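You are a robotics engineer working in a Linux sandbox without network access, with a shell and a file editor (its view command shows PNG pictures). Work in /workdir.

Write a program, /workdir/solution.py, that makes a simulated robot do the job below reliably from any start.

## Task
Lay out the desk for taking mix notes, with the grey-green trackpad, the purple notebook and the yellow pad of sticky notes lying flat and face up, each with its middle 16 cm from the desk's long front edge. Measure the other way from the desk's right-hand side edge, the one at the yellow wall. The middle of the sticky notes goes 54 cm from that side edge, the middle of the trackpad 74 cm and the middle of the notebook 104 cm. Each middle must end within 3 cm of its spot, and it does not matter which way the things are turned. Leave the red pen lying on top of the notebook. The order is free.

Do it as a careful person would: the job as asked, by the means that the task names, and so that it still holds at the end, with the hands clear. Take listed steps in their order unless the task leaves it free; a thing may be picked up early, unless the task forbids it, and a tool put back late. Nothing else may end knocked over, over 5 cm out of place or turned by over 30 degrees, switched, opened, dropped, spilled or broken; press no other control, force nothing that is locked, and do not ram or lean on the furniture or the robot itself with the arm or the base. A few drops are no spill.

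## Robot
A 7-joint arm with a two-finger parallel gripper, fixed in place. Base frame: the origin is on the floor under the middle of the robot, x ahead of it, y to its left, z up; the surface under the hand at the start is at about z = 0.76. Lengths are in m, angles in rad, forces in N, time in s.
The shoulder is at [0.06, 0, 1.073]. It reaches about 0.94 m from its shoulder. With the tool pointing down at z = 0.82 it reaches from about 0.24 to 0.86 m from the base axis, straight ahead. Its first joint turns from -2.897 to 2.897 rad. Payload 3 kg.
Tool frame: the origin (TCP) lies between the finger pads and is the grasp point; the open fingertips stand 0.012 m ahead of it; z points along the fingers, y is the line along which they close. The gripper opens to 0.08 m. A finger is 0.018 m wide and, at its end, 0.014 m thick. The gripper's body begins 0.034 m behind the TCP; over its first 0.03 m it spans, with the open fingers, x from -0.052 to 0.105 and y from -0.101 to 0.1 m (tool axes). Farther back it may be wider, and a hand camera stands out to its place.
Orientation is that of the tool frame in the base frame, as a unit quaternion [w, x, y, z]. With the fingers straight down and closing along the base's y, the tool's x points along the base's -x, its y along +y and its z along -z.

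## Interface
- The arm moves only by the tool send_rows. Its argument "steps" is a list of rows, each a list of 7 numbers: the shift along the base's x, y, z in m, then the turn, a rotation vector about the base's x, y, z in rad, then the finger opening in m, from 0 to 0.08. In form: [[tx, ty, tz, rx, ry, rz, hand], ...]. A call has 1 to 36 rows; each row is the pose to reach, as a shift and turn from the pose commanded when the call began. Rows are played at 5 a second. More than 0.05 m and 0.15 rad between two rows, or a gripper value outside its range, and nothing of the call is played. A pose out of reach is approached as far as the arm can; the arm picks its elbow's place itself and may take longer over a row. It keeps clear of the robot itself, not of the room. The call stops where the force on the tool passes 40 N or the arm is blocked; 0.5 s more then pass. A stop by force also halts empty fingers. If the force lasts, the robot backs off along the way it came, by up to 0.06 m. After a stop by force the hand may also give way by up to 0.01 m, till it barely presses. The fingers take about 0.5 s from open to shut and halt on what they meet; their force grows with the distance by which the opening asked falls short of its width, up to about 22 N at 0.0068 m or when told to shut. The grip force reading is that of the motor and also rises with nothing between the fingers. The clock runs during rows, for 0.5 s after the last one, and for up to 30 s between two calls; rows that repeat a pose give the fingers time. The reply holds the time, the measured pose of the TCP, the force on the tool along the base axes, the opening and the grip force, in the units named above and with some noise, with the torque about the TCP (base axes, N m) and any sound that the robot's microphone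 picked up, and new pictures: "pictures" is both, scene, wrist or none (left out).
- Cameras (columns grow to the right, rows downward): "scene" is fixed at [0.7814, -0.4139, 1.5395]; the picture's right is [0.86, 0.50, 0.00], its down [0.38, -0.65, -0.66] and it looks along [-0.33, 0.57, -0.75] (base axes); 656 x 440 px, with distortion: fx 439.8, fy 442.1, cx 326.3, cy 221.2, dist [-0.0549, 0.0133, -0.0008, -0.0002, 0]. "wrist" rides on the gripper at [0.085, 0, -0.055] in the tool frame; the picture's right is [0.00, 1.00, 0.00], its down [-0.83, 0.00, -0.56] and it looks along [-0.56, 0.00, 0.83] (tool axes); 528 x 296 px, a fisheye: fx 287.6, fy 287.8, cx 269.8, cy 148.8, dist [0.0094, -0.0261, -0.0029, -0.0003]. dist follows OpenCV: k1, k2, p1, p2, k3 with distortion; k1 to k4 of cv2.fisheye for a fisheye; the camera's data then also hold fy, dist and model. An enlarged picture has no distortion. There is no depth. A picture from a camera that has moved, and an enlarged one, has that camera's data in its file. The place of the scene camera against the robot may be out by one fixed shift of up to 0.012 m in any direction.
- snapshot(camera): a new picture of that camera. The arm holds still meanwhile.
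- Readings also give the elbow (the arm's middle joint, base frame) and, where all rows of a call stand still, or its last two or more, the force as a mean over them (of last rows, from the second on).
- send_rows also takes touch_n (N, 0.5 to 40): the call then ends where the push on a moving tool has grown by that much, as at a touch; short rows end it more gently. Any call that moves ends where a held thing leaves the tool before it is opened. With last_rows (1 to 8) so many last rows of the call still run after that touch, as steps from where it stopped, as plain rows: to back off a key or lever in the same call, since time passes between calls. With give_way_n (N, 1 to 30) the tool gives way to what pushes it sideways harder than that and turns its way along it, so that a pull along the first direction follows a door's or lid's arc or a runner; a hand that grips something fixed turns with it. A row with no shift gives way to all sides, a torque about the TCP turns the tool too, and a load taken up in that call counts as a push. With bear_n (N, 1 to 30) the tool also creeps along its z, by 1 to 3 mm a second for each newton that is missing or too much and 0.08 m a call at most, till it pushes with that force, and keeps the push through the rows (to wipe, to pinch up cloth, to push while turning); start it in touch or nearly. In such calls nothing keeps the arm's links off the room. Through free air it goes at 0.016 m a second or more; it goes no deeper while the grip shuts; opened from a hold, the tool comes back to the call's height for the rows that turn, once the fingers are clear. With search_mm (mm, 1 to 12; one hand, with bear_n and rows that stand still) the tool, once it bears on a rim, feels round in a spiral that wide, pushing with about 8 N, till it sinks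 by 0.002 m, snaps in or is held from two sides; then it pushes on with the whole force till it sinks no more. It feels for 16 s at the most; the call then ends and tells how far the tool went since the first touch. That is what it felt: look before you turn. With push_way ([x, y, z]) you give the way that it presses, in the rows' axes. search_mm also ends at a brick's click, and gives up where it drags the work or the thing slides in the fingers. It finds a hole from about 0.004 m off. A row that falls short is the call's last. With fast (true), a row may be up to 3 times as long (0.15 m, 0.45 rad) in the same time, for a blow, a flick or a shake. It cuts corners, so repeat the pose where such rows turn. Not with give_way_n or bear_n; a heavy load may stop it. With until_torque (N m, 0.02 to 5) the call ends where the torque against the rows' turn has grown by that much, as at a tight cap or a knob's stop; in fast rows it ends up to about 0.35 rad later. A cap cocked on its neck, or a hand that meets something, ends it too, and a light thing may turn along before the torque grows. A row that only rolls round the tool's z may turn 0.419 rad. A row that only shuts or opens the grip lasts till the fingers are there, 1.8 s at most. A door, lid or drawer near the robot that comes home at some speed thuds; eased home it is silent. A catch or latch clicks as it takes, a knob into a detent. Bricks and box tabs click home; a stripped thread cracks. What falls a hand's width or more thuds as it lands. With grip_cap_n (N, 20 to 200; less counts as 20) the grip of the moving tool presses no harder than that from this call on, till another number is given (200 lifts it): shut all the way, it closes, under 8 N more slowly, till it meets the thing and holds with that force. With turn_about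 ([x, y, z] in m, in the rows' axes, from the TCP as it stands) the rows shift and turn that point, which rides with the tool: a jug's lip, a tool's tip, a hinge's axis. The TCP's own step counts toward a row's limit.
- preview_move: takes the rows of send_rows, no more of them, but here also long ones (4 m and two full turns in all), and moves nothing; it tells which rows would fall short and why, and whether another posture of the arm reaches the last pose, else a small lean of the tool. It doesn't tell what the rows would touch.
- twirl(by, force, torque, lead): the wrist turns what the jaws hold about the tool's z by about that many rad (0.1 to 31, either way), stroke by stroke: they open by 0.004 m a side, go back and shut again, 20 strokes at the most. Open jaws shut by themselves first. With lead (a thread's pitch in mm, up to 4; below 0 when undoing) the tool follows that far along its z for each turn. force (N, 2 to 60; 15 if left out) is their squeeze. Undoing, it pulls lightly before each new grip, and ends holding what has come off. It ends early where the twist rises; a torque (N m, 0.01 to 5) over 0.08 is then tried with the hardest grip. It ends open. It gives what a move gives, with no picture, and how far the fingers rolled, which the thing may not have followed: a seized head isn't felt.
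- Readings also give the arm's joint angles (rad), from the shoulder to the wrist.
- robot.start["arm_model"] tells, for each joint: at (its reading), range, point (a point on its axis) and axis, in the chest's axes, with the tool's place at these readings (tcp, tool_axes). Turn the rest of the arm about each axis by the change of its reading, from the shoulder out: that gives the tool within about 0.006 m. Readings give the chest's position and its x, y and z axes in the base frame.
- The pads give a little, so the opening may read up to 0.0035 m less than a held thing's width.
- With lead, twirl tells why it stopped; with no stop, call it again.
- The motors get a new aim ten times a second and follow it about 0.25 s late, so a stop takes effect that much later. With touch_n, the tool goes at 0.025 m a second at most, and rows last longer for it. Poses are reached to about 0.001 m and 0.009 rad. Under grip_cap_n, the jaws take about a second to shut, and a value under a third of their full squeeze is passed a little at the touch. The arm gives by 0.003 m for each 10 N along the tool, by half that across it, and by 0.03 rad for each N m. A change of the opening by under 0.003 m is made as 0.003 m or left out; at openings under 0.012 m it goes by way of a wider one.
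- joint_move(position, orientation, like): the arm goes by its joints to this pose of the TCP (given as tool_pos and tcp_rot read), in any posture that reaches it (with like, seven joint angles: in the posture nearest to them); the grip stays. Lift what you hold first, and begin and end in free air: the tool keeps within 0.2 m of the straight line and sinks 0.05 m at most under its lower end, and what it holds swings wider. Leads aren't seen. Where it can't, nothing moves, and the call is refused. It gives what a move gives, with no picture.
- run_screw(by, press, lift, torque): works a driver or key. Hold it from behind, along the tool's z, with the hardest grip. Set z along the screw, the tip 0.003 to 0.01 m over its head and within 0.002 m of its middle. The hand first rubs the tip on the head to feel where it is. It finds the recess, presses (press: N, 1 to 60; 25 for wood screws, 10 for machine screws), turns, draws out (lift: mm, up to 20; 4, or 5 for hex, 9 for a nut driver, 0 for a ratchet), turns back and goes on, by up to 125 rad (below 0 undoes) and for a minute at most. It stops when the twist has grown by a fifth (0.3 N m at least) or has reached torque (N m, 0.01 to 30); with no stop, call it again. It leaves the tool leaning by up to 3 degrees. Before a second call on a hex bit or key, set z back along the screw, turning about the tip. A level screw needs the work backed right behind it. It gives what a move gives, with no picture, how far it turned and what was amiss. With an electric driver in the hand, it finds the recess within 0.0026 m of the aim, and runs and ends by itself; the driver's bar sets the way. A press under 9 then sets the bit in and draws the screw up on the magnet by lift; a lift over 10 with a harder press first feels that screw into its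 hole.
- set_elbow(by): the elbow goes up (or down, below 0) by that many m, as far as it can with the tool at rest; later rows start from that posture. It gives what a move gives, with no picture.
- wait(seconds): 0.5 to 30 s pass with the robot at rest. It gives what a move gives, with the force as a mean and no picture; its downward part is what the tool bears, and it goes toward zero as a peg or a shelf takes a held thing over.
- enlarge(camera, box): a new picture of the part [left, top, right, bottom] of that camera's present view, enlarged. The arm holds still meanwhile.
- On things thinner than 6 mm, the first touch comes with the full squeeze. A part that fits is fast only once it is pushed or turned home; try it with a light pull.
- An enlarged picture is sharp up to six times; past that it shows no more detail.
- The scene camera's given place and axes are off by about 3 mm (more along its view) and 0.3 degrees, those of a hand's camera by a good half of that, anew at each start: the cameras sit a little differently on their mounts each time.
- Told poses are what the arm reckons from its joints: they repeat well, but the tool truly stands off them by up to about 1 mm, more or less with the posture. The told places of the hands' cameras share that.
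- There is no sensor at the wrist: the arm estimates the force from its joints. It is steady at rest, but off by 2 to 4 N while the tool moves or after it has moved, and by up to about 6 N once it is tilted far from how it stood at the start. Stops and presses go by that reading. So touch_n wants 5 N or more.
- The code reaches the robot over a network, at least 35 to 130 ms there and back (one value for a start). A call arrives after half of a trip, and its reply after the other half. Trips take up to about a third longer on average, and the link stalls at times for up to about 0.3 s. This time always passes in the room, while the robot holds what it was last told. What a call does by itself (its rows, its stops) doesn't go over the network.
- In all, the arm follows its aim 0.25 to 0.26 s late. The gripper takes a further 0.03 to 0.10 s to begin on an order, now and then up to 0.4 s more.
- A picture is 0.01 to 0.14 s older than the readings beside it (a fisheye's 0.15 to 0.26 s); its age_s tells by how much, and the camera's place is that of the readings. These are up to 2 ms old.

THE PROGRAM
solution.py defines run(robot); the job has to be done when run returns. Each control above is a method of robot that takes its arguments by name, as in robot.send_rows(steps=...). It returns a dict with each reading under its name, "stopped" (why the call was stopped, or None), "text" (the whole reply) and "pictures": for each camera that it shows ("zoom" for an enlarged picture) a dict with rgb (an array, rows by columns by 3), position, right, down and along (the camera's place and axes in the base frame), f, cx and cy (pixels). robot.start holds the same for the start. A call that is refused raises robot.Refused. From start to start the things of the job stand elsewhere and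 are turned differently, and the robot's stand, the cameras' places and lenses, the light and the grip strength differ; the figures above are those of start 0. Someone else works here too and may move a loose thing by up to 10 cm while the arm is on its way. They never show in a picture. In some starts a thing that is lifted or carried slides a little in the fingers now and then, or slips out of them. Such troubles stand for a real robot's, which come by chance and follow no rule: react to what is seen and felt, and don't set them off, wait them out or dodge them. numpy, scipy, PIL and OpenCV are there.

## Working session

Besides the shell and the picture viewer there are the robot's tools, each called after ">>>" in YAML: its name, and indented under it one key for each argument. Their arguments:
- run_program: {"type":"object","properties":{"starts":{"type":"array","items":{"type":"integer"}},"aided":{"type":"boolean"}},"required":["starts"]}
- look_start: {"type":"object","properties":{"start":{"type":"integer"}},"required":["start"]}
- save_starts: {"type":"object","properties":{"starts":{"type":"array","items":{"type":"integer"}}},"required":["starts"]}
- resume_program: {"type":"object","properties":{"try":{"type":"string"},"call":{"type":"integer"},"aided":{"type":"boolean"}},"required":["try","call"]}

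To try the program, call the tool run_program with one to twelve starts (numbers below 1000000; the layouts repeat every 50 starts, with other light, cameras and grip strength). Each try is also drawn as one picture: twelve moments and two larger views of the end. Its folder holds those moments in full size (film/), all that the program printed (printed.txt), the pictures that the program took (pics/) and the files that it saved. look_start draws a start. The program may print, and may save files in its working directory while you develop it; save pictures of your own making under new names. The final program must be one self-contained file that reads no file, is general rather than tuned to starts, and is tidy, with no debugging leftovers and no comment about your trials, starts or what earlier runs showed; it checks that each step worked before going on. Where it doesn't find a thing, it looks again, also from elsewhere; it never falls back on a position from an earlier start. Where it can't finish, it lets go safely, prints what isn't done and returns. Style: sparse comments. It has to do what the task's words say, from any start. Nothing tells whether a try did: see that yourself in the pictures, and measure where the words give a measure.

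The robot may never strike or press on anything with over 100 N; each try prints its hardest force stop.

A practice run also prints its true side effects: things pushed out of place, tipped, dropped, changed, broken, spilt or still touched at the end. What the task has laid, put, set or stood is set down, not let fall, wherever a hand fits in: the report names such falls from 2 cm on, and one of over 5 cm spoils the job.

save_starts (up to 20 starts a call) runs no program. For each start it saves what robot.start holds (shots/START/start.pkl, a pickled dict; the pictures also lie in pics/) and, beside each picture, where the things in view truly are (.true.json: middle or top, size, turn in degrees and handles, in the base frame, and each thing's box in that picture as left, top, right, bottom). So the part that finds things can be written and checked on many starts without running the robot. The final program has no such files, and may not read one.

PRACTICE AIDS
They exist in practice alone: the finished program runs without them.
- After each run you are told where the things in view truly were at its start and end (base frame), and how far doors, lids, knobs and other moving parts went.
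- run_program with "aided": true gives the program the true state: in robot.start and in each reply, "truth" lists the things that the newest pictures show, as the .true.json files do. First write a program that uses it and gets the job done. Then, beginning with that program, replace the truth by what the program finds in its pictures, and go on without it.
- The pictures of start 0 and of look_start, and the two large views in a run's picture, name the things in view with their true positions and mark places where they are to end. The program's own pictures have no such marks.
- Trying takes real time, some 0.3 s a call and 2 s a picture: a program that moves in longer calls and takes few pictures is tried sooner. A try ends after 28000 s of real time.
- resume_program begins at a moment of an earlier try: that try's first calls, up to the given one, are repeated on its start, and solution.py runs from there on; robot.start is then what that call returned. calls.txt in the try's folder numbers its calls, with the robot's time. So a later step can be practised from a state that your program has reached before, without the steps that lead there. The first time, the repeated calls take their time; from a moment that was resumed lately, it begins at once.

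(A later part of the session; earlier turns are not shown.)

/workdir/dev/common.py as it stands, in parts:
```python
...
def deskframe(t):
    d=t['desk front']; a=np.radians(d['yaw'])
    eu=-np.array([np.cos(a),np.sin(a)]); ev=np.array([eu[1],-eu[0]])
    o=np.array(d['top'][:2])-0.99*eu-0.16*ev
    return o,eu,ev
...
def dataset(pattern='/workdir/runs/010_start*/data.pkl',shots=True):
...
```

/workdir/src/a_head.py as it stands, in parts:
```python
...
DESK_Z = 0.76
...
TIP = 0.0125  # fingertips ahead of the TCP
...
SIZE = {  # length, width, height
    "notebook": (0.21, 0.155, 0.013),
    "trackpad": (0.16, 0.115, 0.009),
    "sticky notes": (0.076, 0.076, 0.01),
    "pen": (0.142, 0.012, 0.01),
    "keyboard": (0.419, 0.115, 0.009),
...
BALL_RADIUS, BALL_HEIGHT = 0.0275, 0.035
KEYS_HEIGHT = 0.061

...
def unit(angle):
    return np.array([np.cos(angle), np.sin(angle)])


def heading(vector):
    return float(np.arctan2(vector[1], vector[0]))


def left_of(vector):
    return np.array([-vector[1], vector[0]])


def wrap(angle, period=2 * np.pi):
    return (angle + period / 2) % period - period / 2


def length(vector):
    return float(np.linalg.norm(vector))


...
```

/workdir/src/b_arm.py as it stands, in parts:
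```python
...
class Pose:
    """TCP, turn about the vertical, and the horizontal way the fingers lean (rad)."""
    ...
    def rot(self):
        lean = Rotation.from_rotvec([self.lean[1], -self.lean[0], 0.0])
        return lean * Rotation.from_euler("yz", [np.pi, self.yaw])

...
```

View /tmp/a.png

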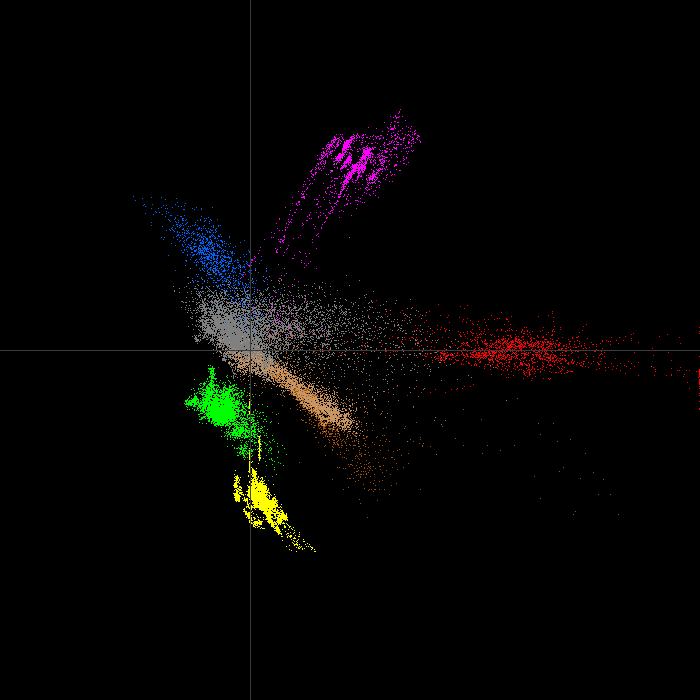

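```bash
cd /workdir && cat > src/c_shapes.py <<'E'

# ---------------------------------------------------------------- shapes

@dataclass
class Box:
    """A thing lying on the desk; its length runs along `angle`."""
    centre: np.ndarray
    angle: float
    size: tuple

    @property
    def axes(self):
        return np.array([unit(self.angle), left_of(unit(self.angle))])

    @property
    def half(self):
        return np.array(self.size[:2]) / 2

    def sides(self):
        """Outward normal, distance from the middle and half length of each side."""
        return [(sign * self.axes[k], self.half[k], self.half[1 - k])
                for k, sign in product((0, 1), (1, -1))]

    def outside(self, xy):
        return (np.abs((xy - self.centre) @ self.axes.T) - self.half).max(-1)

    def distance(self, points):
        return np.maximum(self.outside(points[..., :2]), points[..., 2] - DESK_Z - self.size[2])

    def gap(self, other, centres):
        """Free space to another box, were this one at each of the centres."""
        axes = np.vstack([self.axes, other.axes])
        reach = sum(np.abs(axes @ box.axes.T) @ box.half for box in (self, other))
        return (np.abs((centres - other.centre) @ axes.T) - reach).max(-1)


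@dataclass
class Desk:
    """Origin at the front right corner; `along` runs to the left, `back` away from the robot."""
    corner: np.ndarray
    back: np.ndarray

    @property
    def along(self):
        return left_of(self.back)

    def point(self, u, v):
        return self.corner + np.multiply.outer(u, self.along) + np.multiply.outer(v, self.back)

    def measure(self, xy):
        return (xy - self.corner) @ np.array([self.along, self.back]).T

E
cat > src/d_vision.py <<'E'

# ---------------------------------------------------------------- seeing

def ramp(value, low, high):
    return np.clip((value - low) / (high - low), 0, 1)


def chroma(rgb):
    """Log ratios of red and of blue to green."""
    log = np.log(rgb + 6)
    return log[..., 0] - log[..., 1], log[..., 2] - log[..., 1]


def likeness(name, rgb):
    """How much each pixel has the colour of the named thing, 0 to 1."""
    r, b = chroma(rgb)
    bright = rgb[..., 1]
    if name in ("notebook", "ball"):
        return ramp(r, 0.02, 0.14) * ramp(b, 0.18, 0.34)
    if name == "trackpad":
        return (ramp(-(r + b) / 2, 0.04, 0.11) * ramp(-b, 0.0, 0.08)
                * ramp(b - r, -0.42, -0.3) * ramp(bright, 235, 215))
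    if name == "sticky notes":
        pale = ramp(bright, 200, 235) * ramp(-b, 0.08, 0.16)
        return np.maximum(ramp(r - b, 0.28, 0.4), pale) * ramp(r, 0.26, 0.16) * ramp(b, -1.0, -0.8)
    if name == "pen":
        return (ramp(r, 0.3, 0.55) * ramp(b / (abs(r) + 0.01), 0.7, 0.4) * ramp(b, -0.45, -0.3)
                * ramp(rgb[..., 0] - bright, 12, 28))
    if name == "keyboard":
        return ramp(b - r, 0.2, 0.45) * ramp(r, 0.12, 0.02) * ramp(b, 0.9, 0.7)
    if name == "wall":
        return ramp(r, 0.35, 0.55) * ramp(-b, 0.2, 0.35)
    if name == "floor":
        return ramp(0.4 * r - b, 0.0, 0.16) * ramp(r, -0.05, 0.03)
    raise KeyError(name)


class View:
    """A wrist picture that can be read at any places in the room."""

    def __init__(self, picture, pose, grip):
        self.picture = picture
        self.eye = np.asarray(picture["position"], float)
        self.rgb = cv2.GaussianBlur(picture["rgb"].astype(np.float32), (0, 0), 0.7)
        hidden = np.zeros(self.rgb.shape[:2], np.uint8)
        for side in (1, -1):
            finger = [(x, side * (grip / 2 + y), z) for x, (y, z) in product((-0.011, 0.011), (
                (0, TIP), (0.015, TIP), (0, -0.006), (0.027, -0.022), (0.027, -0.034), (0.01, -0.034)))]
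            outline = np.stack(self.project(pose.pos + pose.rot.apply(finger)), -1)
            cv2.fillConvexPoly(hidden, cv2.convexHull(outline.astype(np.int32)), 1)
        self.clear = 1 - cv2.dilate(hidden, np.ones((17, 17), np.uint8))

    def project(self, points):
        camera = self.picture
        x, y, z = ((points - self.eye) @ np.asarray(camera[k]) for k in ("right", "down", "along"))
        radius = np.hypot(x, y) + 1e-9
        angle = np.minimum(np.arctan2(radius, z), 1.4)
        bent = angle * np.polyval([*camera["dist"][::-1], 1.0], angle ** 2) / radius
        return camera["cx"] + camera["f"] * bent * x, camera["cy"] + camera["fy"] * bent * y

    def read(self, xy, height):
        """Colours at a grid of places this high over the desk, and which of them are in sight."""
        points = np.concatenate([xy, np.full((*xy.shape[:-1], 1), DESK_Z + height)], -1)
        x, y = (c.astype(np.float32) for c in self.project(points))
        return (cv2.remap(self.rgb, x, y, cv2.INTER_LINEAR, borderMode=cv2.BORDER_REPLICATE),
                cv2.remap(self.clear, x, y, cv2.INTER_NEAREST) > 0)


def grid(origin, first, firsts, second, seconds):
    return (origin + np.multiply.outer(firsts, first)[:, None]
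            + np.multiply.outer(seconds, second)[None])


def colour_map(views, name, xy, height):
    """Mean likeness over the views, and where any of them saw."""
    total = count = 0.0
    for view in views:
        rgb, seen = view.read(xy, height)
        total, count = total + likeness(name, rgb) * seen, count + seen
    return total / np.maximum(count, 1), count > 0


def best_step(profiles, width):
    """Index and size of the largest fall in each row."""
    kernel = np.r_[np.ones(width), 0.0, -np.ones(width)] / width
    falls = ndimage.correlate1d(profiles, kernel, axis=-1, mode="nearest")
    return falls.argmax(-1), falls.max(-1)


def find_front_edge(views):
    """Unit normal into the desk and offset of its front edge, or None."""
    span = np.arange(-0.9, 0.9, 0.006)
    xy = grid(np.zeros(2), unit(0), span[span > -0.1], unit(np.pi / 2), span)
    floor, seen = colour_map(views, "floor", xy, 0.0)
    seen &= colour_map(views, "wall", xy, 0.0)[0] < 0.3
    places, votes = xy[seen], floor[seen] - 0.5
    band = np.r_[np.ones(16), -np.ones(16)]
    found = []
    for angle in np.radians(np.arange(-75, 75.1, 1.0)):
        bins = np.clip(places @ unit(angle) / 0.006, 0, 150).astype(int)
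        score = ndimage.correlate1d(np.bincount(bins, votes, 151), band)[30:125]
        found.append((score.max(), angle, (score.argmax() + 30) * 0.006))
    _, angle, offset = max(found)
    for reach in (0.05, 0.02):
        normal, across = unit(angle), np.arange(-reach, reach, 0.001)
        marks = []
        for view in views:
            # from before the edge the desk's front face would pass for its top
            if view.eye[:2] @ normal < offset - 0.01:
                continue
            along = view.eye[:2] @ left_of(normal) + np.arange(-0.55, 0.55, 0.002)
            xy = grid(offset * normal, left_of(normal), along, normal, across)
            rgb, seen = view.read(xy, 0.0)
            r, b = chroma(cv2.blur(rgb, (1, 9)))
            index, size = best_step(np.clip(0.5 * r - b, -0.3, 0.6), 8)
            good = np.flatnonzero(seen.all(1) & (size > 0.06))[::4]
            marks += list(xy[good, index[good]])
        if len(marks) < 30:
            return None
        marks = np.array(marks)
        fit = least_squares(lambda p: marks @ unit(p[0]) - p[1], [angle, offset],
                            loss="cauchy", f_scale=reach / 10)
        angle, offset = fit.x
    return (unit(angle), offset) if (abs(fit.fun) < 0.004).sum() >= 30 else None


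def find_side_edge(views, desk):
    """Where the desk ends at the yellow wall, measured along it, or None."""
    u, v = np.arange(-1.3, 0.5, 0.002), np.arange(0.03, 0.6, 0.005)
    ends = []
    for view in views:
        rgb, seen = view.read(grid(desk.corner, desk.back, v, desk.along, u), 0.0)
        wall = likeness("wall", rgb)
        index, size = best_step(wall, 20)
        seen = ndimage.minimum_filter1d(seen, 21, axis=1)[np.arange(len(v)), index]
        ends += list(u[index[seen & (size > 0.6)]])
    # things on the desk hide the edge and so seem to lie beyond it: take the nearest line
    ends = np.sort(ends)[::-1]
    for end in ends:
        close = ends[(ends <= end) & (ends > end - 0.007)]
        if len(close) >= 12:
            return float(np.median(ends[abs(ends - np.median(close)) < 0.006]))
    return None


def match_box(views, name, xy, cell, size, angles, height):
    """Best place for a patch of the thing's colour with other colours round it."""
    like, seen = colour_map(views, name, xy, height)
    inner = np.where(seen, 2 * like - 1, 0).astype(np.float32)
    outer = np.where(seen, like, 0).astype(np.float32)
    ring = 0.014
    count = int(np.hypot(size[0] / 2 + ring, size[1] / 2 + ring) / cell) + 1
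    steps = np.arange(-count, count + 1)
    patch = grid(np.zeros(2), xy[1, 0] - xy[0, 0], steps, xy[0, 1] - xy[0, 0], steps)
    best = (-np.inf, None)
    for angle in angles:
        out = Box(np.zeros(2), angle, size).outside(patch)
        body = ramp(out, cell / 2, -cell / 2).astype(np.float32)
        rim = ((out > 0.004) & (out < ring)).astype(np.float32)
        score = (cv2.filter2D(inner, -1, body / body.sum(), borderType=cv2.BORDER_CONSTANT)
                 - 1.5 * cv2.filter2D(outer, -1, rim / rim.sum(), borderType=cv2.BORDER_CONSTANT))
        at = np.unravel_index(score.argmax(), score.shape)
        if score[at] > best[0]:
            best = (float(score[at]), Box(xy[at], float(angle), size))
    return best


def fit_outline(view, name, box):
    """The box moved onto the edges seen in one view, or None if too few are seen."""
    for reach in (0.014, 0.007):
        across = np.arange(-reach, reach, 0.0005)
        marks, sides = [], []
        for k, (normal, offset, half) in enumerate(box.sides()):
            middle = box.centre + offset * normal
            xy = grid(middle, left_of(normal), np.arange(0.008 - half, half - 0.008, 0.001),
                      normal, across)
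            faces_eye = (view.eye[:2] - middle) @ normal > 0
            rgb, seen = view.read(xy, box.size[2] / 2 if faces_eye else box.size[2])
            index, size = best_step(likeness(name, cv2.blur(rgb, (1, 5))), 6)
            good = np.flatnonzero(seen.all(1) & (size > 0.35))[::3]
            marks += list(xy[good, index[good]])
            sides += [k] * len(good)
        if np.bincount(np.array(sides, int) // 2, minlength=2).min() < 6:
            return None
        marks, sides = np.array(marks), np.array(sides)
        turns = np.array([0, np.pi, np.pi / 2, -np.pi / 2])[sides]

        def misfit(p):
            off = ((marks - p[:2]) * unit(p[2] + turns).T).sum(1) - box.half[sides // 2] - p[3]
            return np.r_[off, 2 * p[3]]

        p = least_squares(misfit, [*box.centre, box.angle, 0.0], loss="soft_l1", f_scale=0.001).x
        box = Box(p[:2], float(p[2]), box.size)
    return box


def fit_pen(view, barrel, height):
    """The whole pen from its red barrel; the dark grip and the point lie beyond one end."""
    along, across = np.arange(-0.11, 0.11, 0.001), np.arange(-0.014, 0.0141, 0.001)
    centre, angle = barrel.centre, barrel.angle
    for _ in range(3):
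        xy = grid(centre, unit(angle), along, left_of(unit(angle)), across)
        rgb, seen = view.read(xy, height)
        red = likeness("pen", rgb) * seen * (abs(along) < 0.06)[:, None]
        r, _ = chroma(rgb)
        weight = red * ramp(r - np.median(r[:, [0, -1]]), 0.15, 0.5)
        width = weight.sum(1)
        rows = np.flatnonzero(width > 0.4 * np.median(width[abs(along) < 0.035]) + 0.5)
        if len(rows) < 45 or not seen[max(rows[0] - 4, 0):rows[-1] + 5, len(across) // 2].all():
            return None
        slope, shift = np.polyfit(along[rows], weight[rows] @ across / width[rows], 1)
        middle = along[rows[[0, -1]]].mean()
        centre = centre + middle * unit(angle) + (shift + slope * middle) * left_of(unit(angle))
        angle += np.arctan(slope)
    shade = np.log(rgb.sum(-1) + 20)
    flanks = shade[:, :4].mean(1, keepdims=True), shade[:, -4:].mean(1, keepdims=True)
    core = shade[:, abs(across) < 0.0045]
    ridge = np.maximum(core - np.maximum(*flanks), np.minimum(*flanks) - core).clip(0).max(1)
    ridge = np.minimum(ridge, 0.5) * seen.all(1)
    ahead, behind = (ridge[abs(side * along - 0.074) < 0.02].mean() for side in (1, -1))
    if behind > ahead:
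        angle += np.pi
    return Box(centre + PEN_OFFSET * unit(angle), float(wrap(angle)), SIZE["pen"])


def search_area(desk, near, reach, cell):
    if near is None:
        u, v = np.arange(0.36, 1.65, cell), np.arange(-0.03, 0.56, cell)
    else:
        u, v = (np.arange(c - reach, c + reach, cell) for c in desk.measure(near))
    return grid(desk.corner, desk.along, u, desk.back, v)


def find_thing(views, name, desk, near=None):
    """The named thing, anywhere on the desk's front part or round a given place, or None."""
    size = SIZE[name]
    if name == "pen":
        cell, size, angles, least = 0.002, PEN_BARREL, np.arange(0, np.pi, 0.07), 0.1
    elif name == "keyboard":
        cell, angles, least = 0.004, heading(desk.along) + np.arange(-0.2, 0.21, 0.05), -0.75
    else:
        cell, angles, least = 0.004, np.arange(0, np.pi, 0.08), 0.3
    xy = search_area(desk, near, size[0] / 2 + 0.13, cell)
    score, box = match_box(views, name, xy, cell, size, angles, size[2])
    DEBUG[name] = score
    if score < least:
        return None
    for view in sorted(views, key=lambda view: length(view.eye[:2] - box.centre)):
        fitted = fit_pen(view, box, 0.006) if name == "pen" else fit_outline(view, name, box)
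        if fitted is not None:
            return fitted
    return None

E
cat >> src/a_head.py <<'E'
DEBUG = {}
E
sed -i 's/^KEYS_HEIGHT = 0.061/KEYS_HEIGHT = 0.061\nPEN_BARREL = (0.08, 0.008, 0.006)  # the red part\nPEN_OFFSET = 0.023  # from its middle to the middle of the pen/' src/a_head.py
cat > dev/evalv.py <<'E'
from common import *
import collections,time
src=''.join(open('/workdir/src/'+f).read() for f in('a_head.py','b_arm.py','c_shapes.py','d_vision.py'))
M=type(sys)('M'); sys.modules['M']=M; exec(src,M.__dict__)
np.set_printoptions(precision=1,suppress=True,linewidth=200)
def mk(v): return M.View(v['pic'],M.Pose(v['pos'],v['yaw'],v['lean']),v['grip'])
def err(box,t,n,desk):
    if box is None: return None
    e=(box.centre-t[n]['centre'][:2])@np.array([desk.along,desk.back]).T*1000
    per={'pen':360,'sticky notes':90}.get(n,180)
    a=np.degrees(box.angle)-t[n]['yaw']-(90 if n=='notebook' else 0)
    return np.r_[e,(a+per/2)%per-per/2]
def addkb(t):
    o,eu,ev=deskframe(t); t['keyboard']=dict(centre=o+1.028*eu+0.425*ev,yaw=t['desk front']['yaw'])
if __name__=='__main__':
  D=dataset(); by=collections.defaultdict(list)
  for v in D:
    if v['tag']!='start': by[v['s']].append(v)
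  for s,vs in by.items():
    t=vs[0]['truth']; o,eu,ev=deskframe(t); desk=M.Desk(o,ev); addkb(t)
    V=[mk(v) for v in vs]; t0=time.time()
    out=f'{s}: '
    for vv in (V[:3],V[:5]):
        n,d=M.find_front_edge(vv); out+=f'front {np.array([(d-(o+u*eu)@n)*1000 for u in (0.54,1.04)])} '
    rough=M.Desk(n*d,n); f=lambda x: None if x is None else round(1000*desk.measure(rough.point(x,0.16))[0],1)
    print(out,'side',f(M.find_side_edge(V[:3],rough)),f(M.find_side_edge(V[3:4],rough)),round(time.time()-t0,1))
    for n in('notebook','trackpad','sticky notes','pen','keyboard'):
        out=f'   {n:13s}'
        b=M.find_thing(V[:3],n,desk); out+=f' survey {err(b,t,n,desk)} {M.DEBUG[n]:.2f}'
        for v,W in zip(vs,V):
            if v['tag']==n or (n in('keyboard','trackpad') and v['tag']=='gear'):
                b=M.find_thing([W],n,desk,np.array(t[n]['centre'][:2])); out+=f' | {err(b,t,n,desk)} {M.DEBUG[n]:.2f}'
        print(out)
E
cd dev && time python3 evalv.py
```

```text
0: front [0.3 2.7] front [0.2 2.7]  side 7.4 9.4 0.7
   notebook      survey [-6.8  2.2  0.1] 0.87 | [-4.9  2.3  0.9] 0.36
   trackpad      survey [-1.5  0.8  0.7] 0.80 | [-1.8 -0.8  0.3] 0.91 | [-0.9 -0.  -0.1] 0.86 | [-1.7  0.1  0.1] 0.67
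   sticky notes  survey [-2.  -0.9 -0.2] 0.82 | [-2.2 -1.5 -0.8] 0.87
   pen           survey [-2.6 -3.1 -0.2] 0.92 | [-0.4 -2.9  0.5] 0.92
   keyboard      survey [10.9  7.2  1.1] 0.10 | [ 0.6 -2.6  0.4] 0.12
11: front [0.4 0.6] front [1.  0.6]  side 6.4 4.4 0.4
   notebook      survey None 0.19 | [-3.1  0.7 -0.1] 0.92
   trackpad      survey [-0.1 -1.2 -0.4] 0.90 | [-1.2 -1.7 -2.5] 0.49 | [-0.1 -2.1 -0.9] 0.59 | [-0.5 -0.7 -1.4] 0.70
   sticky notes  survey [-0.5 -1.7  1.5] 0.85 | [-1.1  0.2  0.7] 0.95
   pen           survey [-1.1 -3.7 -0. ] 0.91 | [-0.6 -3.  -0.3] 0.97
   keyboard      survey None 0.07 | [252.4  11.9   0.8] 0.05
18: front [2.5 3.2] front [2.8 3.1]  side 5.9 1.9 0.4
   notebook      survey [-9.3 -3.6 -0.2] 0.68 | [-5.8  1.1  0.1] 0.92
   trackpad      survey [-3.3 -1.2  1. ] 0.70 | [-2.  -0.4  0.2] 0.89 | [-0.9 -0.5  0.2] 0.86 | [-1.4  1.2 -0.7] 0.74
   sticky notes  survey [-2.3 -2.8  0.9] 0.76 | [-1.8 -2.5 -0.3] 0.89
   pen           survey [-4.7 -1.5  0.1] 0.92 | [-3.6 -2.4 -0.3] 0.93
   keyboard      survey [-9.1  6.8  1.1] 0.06 | None 0.00
20: front [-2.2 -0.5] front [ 0.6 -0.7]  side 17.3 5.3 0.3
   notebook      survey [ 0.8 -1.1 -1.4] 0.60 | [-4.3  0.3  0.1] 0.91
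   trackpad      survey [-1.9 -4.6 -0.8] 0.92 | [-1.  -3.  -0.7] 0.60 | [-0.8 -2.4 -0.6] 0.50 | [-3.3 -1.9 -0.8] 0.66
   sticky notes  survey [ 3.1 -3.  -0.3] 0.73 | [ 0.9 -1.9 -0.9] 0.94
   pen           survey [-3.1 -2.5 -1.9] 0.91 | [-2.   0.4 -0.5] 0.96
   keyboard      survey [ -9.1 -17.5   0.7] 0.02 | [ 3.  -4.6  0.9] 0.07
23: front [-1.3 -1. ] front [-0.7 -0.9]  side 0.2 4.2 0.4
   notebook      survey None 0.04 | [-5.2 -0.3  0.1] 0.93
   trackpad      survey [-0.9 -2.3  0.8] 0.72 | [ 2.3 -3.4  0.2] 0.52 | [ 0.5 -1.4 -0.3] 0.31 | [-3.4 -1.7  0.3] 0.56
   sticky notes  survey [-1.2 -3.2  0.2] 0.90 | [-0.2 -2.4 -0.3] 0.94
   pen           survey [ 1.3 -0.4 -0.1] 0.90 | [2.2 0.8 0. ] 0.90
   keyboard      survey None 0.00 | None 0.00
6: front [2.2 0.5] front [1.7 0.5]  side 9.8 13.8 0.5
   notebook      survey [-5.8 -2.  -0.3] 0.65 | [-3.7  0.5  0.3] 0.86
   trackpad      survey [-0.4 -0.7 -0.4] 0.91 | [-0.  -1.9 -0.2] 0.81 | [-0.5 -1.  -0.2] 0.78 | [-1.9  2.2 -1.3] 0.73
   sticky notes  survey [-1.9 -0.3  0.2] 0.60 | [ 1.2 -2.3 -0. ] 0.82
   pen           survey [-2.6 -2.2  1. ] 0.87 | [-2.2 -1.6  0.1] 0.97
   keyboard      survey [ -7.1 -15.6   0.6] 0.01 | [-5.3  6.1  0.7] 0.02
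8: front [1.2 0.8] front [0.9 0.9]  side 12.0 8.0 0.3
   notebook      survey [-9.1 -2.6  0.2] 0.79 | [-4.8  1.2  0.6] 0.84
   trackpad      survey [-4.9 -2.2  0.6] 0.61 | [-3.8 -1.1 -0. ] 0.80 | [-2.6 -0.6 -0.2] 0.83 | [-1.8  0.3 -0. ] 0.63
   sticky notes  survey [-2.4 -3.7  0.4] 0.80 | [-2.  -2.8 -0.2] 0.94
   pen           survey [ 0.7 -0.3  0.2] 0.89 | [ 0.8 -0.   0.2] 0.93
   keyboard      survey [-1.9 -4.9  2.2] 0.10 | [-0.2 -3.9  0.7] 0.02
9: front [1.2 1.9] front [1.2 1.9]  side -0.7 3.3 0.4
   notebook      survey None 0.00 | [-3.8  0.7 -0.1] 0.95
   trackpad      survey [-0.3  0.7  0.8] 0.81 | [-1.4 -0.8  0.2] 0.85 | [ 0.5  0.5 -0.1] 0.60 | [-2.  -1.5  0.5] 0.61
   sticky notes  survey [-1.5 -1.1  0.1] 0.88 | [-0.4 -0.3  0. ] 0.97
   pen           survey [-0.4  2.6 -1.5] 0.91 | [ 0.4  2.5 -0.8] 0.96
   keyboard      survey [-8.1 12.   0.8] 0.08 | [ 3.8 -2.   0.6] 0.15
real	2m11.235s
user	2m8.475s
sys	0m2.714s
```

```bash
cd /workdir && ls -la . src dev && cat src/a_head.py src/b_arm.py src/c_shapes.py
```

```text
.:
total 44
drwxr-xr-x  8 agent agent 4096 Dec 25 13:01 .
drwxr-xr-x 22 root  root  4096 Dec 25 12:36 ..
drwxr-xr-x  2 agent agent 4096 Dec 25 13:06 dev
drwxr-xr-x  2 agent agent 4096 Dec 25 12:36 pics
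drwxr-xr-x 17 agent agent 4096 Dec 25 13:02 runs
drwxr-xr-x 37 agent agent 4096 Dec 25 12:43 shots
-rw-r--r--  1 agent agent 7048 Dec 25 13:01 solution.py
drwxr-xr-x  2 agent agent 4096 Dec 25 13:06 src
drwxr-xr-x  3 agent agent 4096 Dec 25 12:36 start0
-rw-r--r--  1 agent agent  605 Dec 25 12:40 summ.py

dev:
total 36
drwxr-xr-x 2 agent agent 4096 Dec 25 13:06 .
drwxr-xr-x 8 agent agent 4096 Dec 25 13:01 ..
-rw-r--r-- 1 agent agent 1264 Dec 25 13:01 collect.py
-rw-r--r-- 1 agent agent 2695 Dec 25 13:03 common.py
-rw-r--r-- 1 agent agent  941 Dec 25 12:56 e1.py
-rw-r--r-- 1 agent agent 1839 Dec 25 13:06 evalv.py
-rw-r--r-- 1 agent agent 2192 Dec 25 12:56 lib.py
-rwxr-xr-x 1 agent agent  641 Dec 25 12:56 show.sh
-rw-r--r-- 1 agent agent  450 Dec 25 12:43 summ.py

src:
total 36
drwxr-xr-x 2 agent agent  4096 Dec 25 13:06 .
drwxr-xr-x 8 agent agent  4096 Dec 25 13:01 ..
-rw-r--r-- 1 agent agent  1508 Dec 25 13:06 a_head.py
-rw-r--r-- 1 agent agent  4400 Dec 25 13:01 b_arm.py
-rw-r--r-- 1 agent agent  1661 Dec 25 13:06 c_shapes.py
-rw-r--r-- 1 agent agent 11925 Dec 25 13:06 d_vision.py
"""Lay out the desk for mix notes: slide trackpad, notebook and sticky notes to
their spots and lay the pen on the notebook."""
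from dataclasses import dataclass, replace
from itertools import product

import cv2
import numpy as np
from scipy import ndimage
from scipy.optimize import least_squares
from scipy.spatial.transform import Rotation

DESK_Z = 0.76
SHOULDER = np.array([0.06, 0.0, 1.073])
TIP = 0.0125  # fingertips ahead of the TCP
OPEN = 0.08
FRONT_GAP = 0.16
SIDE_GAP = {"sticky notes": 0.54, "trackpad": 0.74, "notebook": 1.04}
SIZE = {  # length, width, height
    "notebook": (0.21, 0.155, 0.013),
    "trackpad": (0.16, 0.115, 0.009),
    "sticky notes": (0.076, 0.076, 0.01),
    "pen": (0.142, 0.012, 0.01),
    "keyboard": (0.419, 0.115, 0.009),
    "trackball": (0.161, 0.122, 0.031),
}
BALL_RADIUS, BALL_HEIGHT = 0.0275, 0.035
KEYS_HEIGHT = 0.061
PEN_BARREL = (0.08, 0.008, 0.006)  # the red part
PEN_OFFSET = 0.023  # from its middle to the middle of the pen


class Trouble(Exception):
    """A step did not go as planned."""


def unit(angle):
    return np.array([np.cos(angle), np.sin(angle)])


def heading(vector):
    return float(np.arctan2(vector[1], vector[0]))


def left_of(vector):
    return np.array([-vector[1], vector[0]])


def wrap(angle, period=2 * np.pi):
    return (angle + period / 2) % period - period / 2


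def length(vector):
    return float(np.linalg.norm(vector))


def azimuth(point):
    return heading(np.asarray(point)[:2] - SHOULDER[:2])

DEBUG = {}

# ---------------------------------------------------------------- the arm

@dataclass
class Pose:
    """TCP, turn about the vertical, and the horizontal way the fingers lean (rad)."""
    pos: np.ndarray
    yaw: float
    lean: np.ndarray

    @property
    def rot(self):
        lean = Rotation.from_rotvec([self.lean[1], -self.lean[0], 0.0])
        return lean * Rotation.from_euler("yz", [np.pi, self.yaw])

    def shifted(self, xy=(0.0, 0.0), z=0.0):
        return replace(self, pos=self.pos + [xy[0], xy[1], z])

    def towards(self, other, share):
        return Pose(self.pos + share * (other.pos - self.pos),
                    self.yaw + share * (other.yaw - self.yaw),
                    self.lean + share * (other.lean - self.lean))

    def in_reach(self):
        along = self.rot.apply([0.0, 0.0, 1.0])
        flange = self.pos - 0.207 * along - SHOULDER
        axial = flange @ along
        wrist = np.hypot(length(flange - axial * along) - 0.088, axial)
        return 0.25 < wrist < 0.711 and -1.75 < self.yaw - azimuth(self.pos) < 3.35


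def wrist_yaw(yaw, point):
    """The same direction, counted within the range of the last joint."""
    middle = azimuth(point) + 0.8
    return middle + wrap(yaw - middle)


class Arm:
    def __init__(self, robot):
        self.robot = robot
        self.reply = robot.start
        self.pose = self.measured(0.0)
        self.grip = OPEN
        camera = robot.start["pictures"]["wrist"]
        to_tool = self.pose.rot.inv()
        self.camera_at = to_tool.apply(camera["position"] - self.pose.pos)
        along = to_tool.apply(camera["along"])
        self.camera_tilt = float(np.arctan2(-along[0], along[2]))

    def measured(self, near_yaw):
        w, x, y, z = self.reply["tcp_rot"]
        rot = Rotation.from_quat([x, y, z, w])
        along = rot.apply([0.0, 0.0, 1.0])
        lean = np.arccos(np.clip(-along[2], -1, 1)) * unit(heading(along))
        upright = Rotation.from_rotvec([-lean[1], lean[0], 0.0]) * rot
        yaw = heading(upright.apply([-1.0, 0.0, 0.0]))
        return Pose(np.array(self.reply["tool_pos"], float), near_yaw + wrap(yaw - near_yaw), lean)

    def play(self, poses, grip, **options):
        """One call; False where it was stopped or fell short."""
        back = self.pose.rot.inv()
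        rows = [[*map(float, p.pos - self.pose.pos), *map(float, (p.rot * back).as_rotvec()),
                 float(grip)] for p in poses]
        self.reply = self.robot.send_rows(steps=rows, **options)
        self.grip = grip
        if self.reply["stopped"] or "out of reach" in self.reply["text"]:
            self.pose = self.measured(min(poses, key=lambda p: length(
                p.pos - self.reply["tool_pos"])).yaw)
            return False
        self.pose = poses[-1]
        return True

    def go(self, *targets, grip=None, step=0.04, hold=0, **options):
        poses, last = [], self.pose
        for target in targets:
            turn = abs(target.yaw - last.yaw) + length(target.lean - last.lean)
            count = int(np.ceil(max(length(target.pos - last.pos) / step, turn / 0.13, 1)))
            poses += [last.towards(target, (i + 1) / count) for i in range(count)]
            last = target
        poses += [last] * hold
        grip = self.grip if grip is None else grip
        while poses:
            count = 36 if abs(last.yaw - self.pose.yaw) < 2 else 20
            if not self.play(poses[:count], grip, **options):
                return False
            poses = poses[count:]
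        return True

    def photo(self):
        return View(self.robot.snapshot(camera="wrist")["pictures"]["wrist"], self.pose, self.grip)

    def viewpoint(self, target, distance, tilt=0.15, yaw=None):
        """A pose from which the camera sees the target, as steeply as the reach allows."""
        yaw = azimuth(target) if yaw is None else wrist_yaw(yaw, target)
        ahead, out = unit(yaw), unit(azimuth(target))
        for slant in np.arange(0.0, 1.0, 0.04):
            pose = Pose(np.zeros(3), yaw, (tilt - self.camera_tilt) * ahead + slant * out)
            sight = pose.rot.apply([-np.sin(self.camera_tilt), 0.0, np.cos(self.camera_tilt)])
            pose.pos = np.array([*target[:2], DESK_Z]) - distance * sight - pose.rot.apply(self.camera_at)
            if pose.in_reach():
                return pose
        raise Trouble("no viewpoint within reach")


# ---------------------------------------------------------------- shapes

@dataclass
class Box:
    """A thing lying on the desk; its length runs along `angle`."""
    centre: np.ndarray
    angle: float
    size: tuple

    @property
    def axes(self):
        return np.array([unit(self.angle), left_of(unit(self.angle))])

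    @property
    def half(self):
        return np.array(self.size[:2]) / 2

    def sides(self):
        """Outward normal, distance from the middle and half length of each side."""
        return [(sign * self.axes[k], self.half[k], self.half[1 - k])
                for k, sign in product((0, 1), (1, -1))]

    def outside(self, xy):
        return (np.abs((xy - self.centre) @ self.axes.T) - self.half).max(-1)

    def distance(self, points):
        return np.maximum(self.outside(points[..., :2]), points[..., 2] - DESK_Z - self.size[2])

    def gap(self, other, centres):
        """Free space to another box, were this one at each of the centres."""
        axes = np.vstack([self.axes, other.axes])
        reach = sum(np.abs(axes @ box.axes.T) @ box.half for box in (self, other))
        return (np.abs((centres - other.centre) @ axes.T) - reach).max(-1)


@dataclass
class Desk:
    """Origin at the front right corner; `along` runs to the left, `back` away from the robot."""
    corner: np.ndarray
    back: np.ndarray

    @property
    def along(self):
        return left_of(self.back)

    def point(self, u, v):
        return self.corner + np.multiply.outer(u, self.along) + np.multiply.outer(v, self.back)

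    def measure(self, xy):
        return (xy - self.corner) @ np.array([self.along, self.back]).T
```

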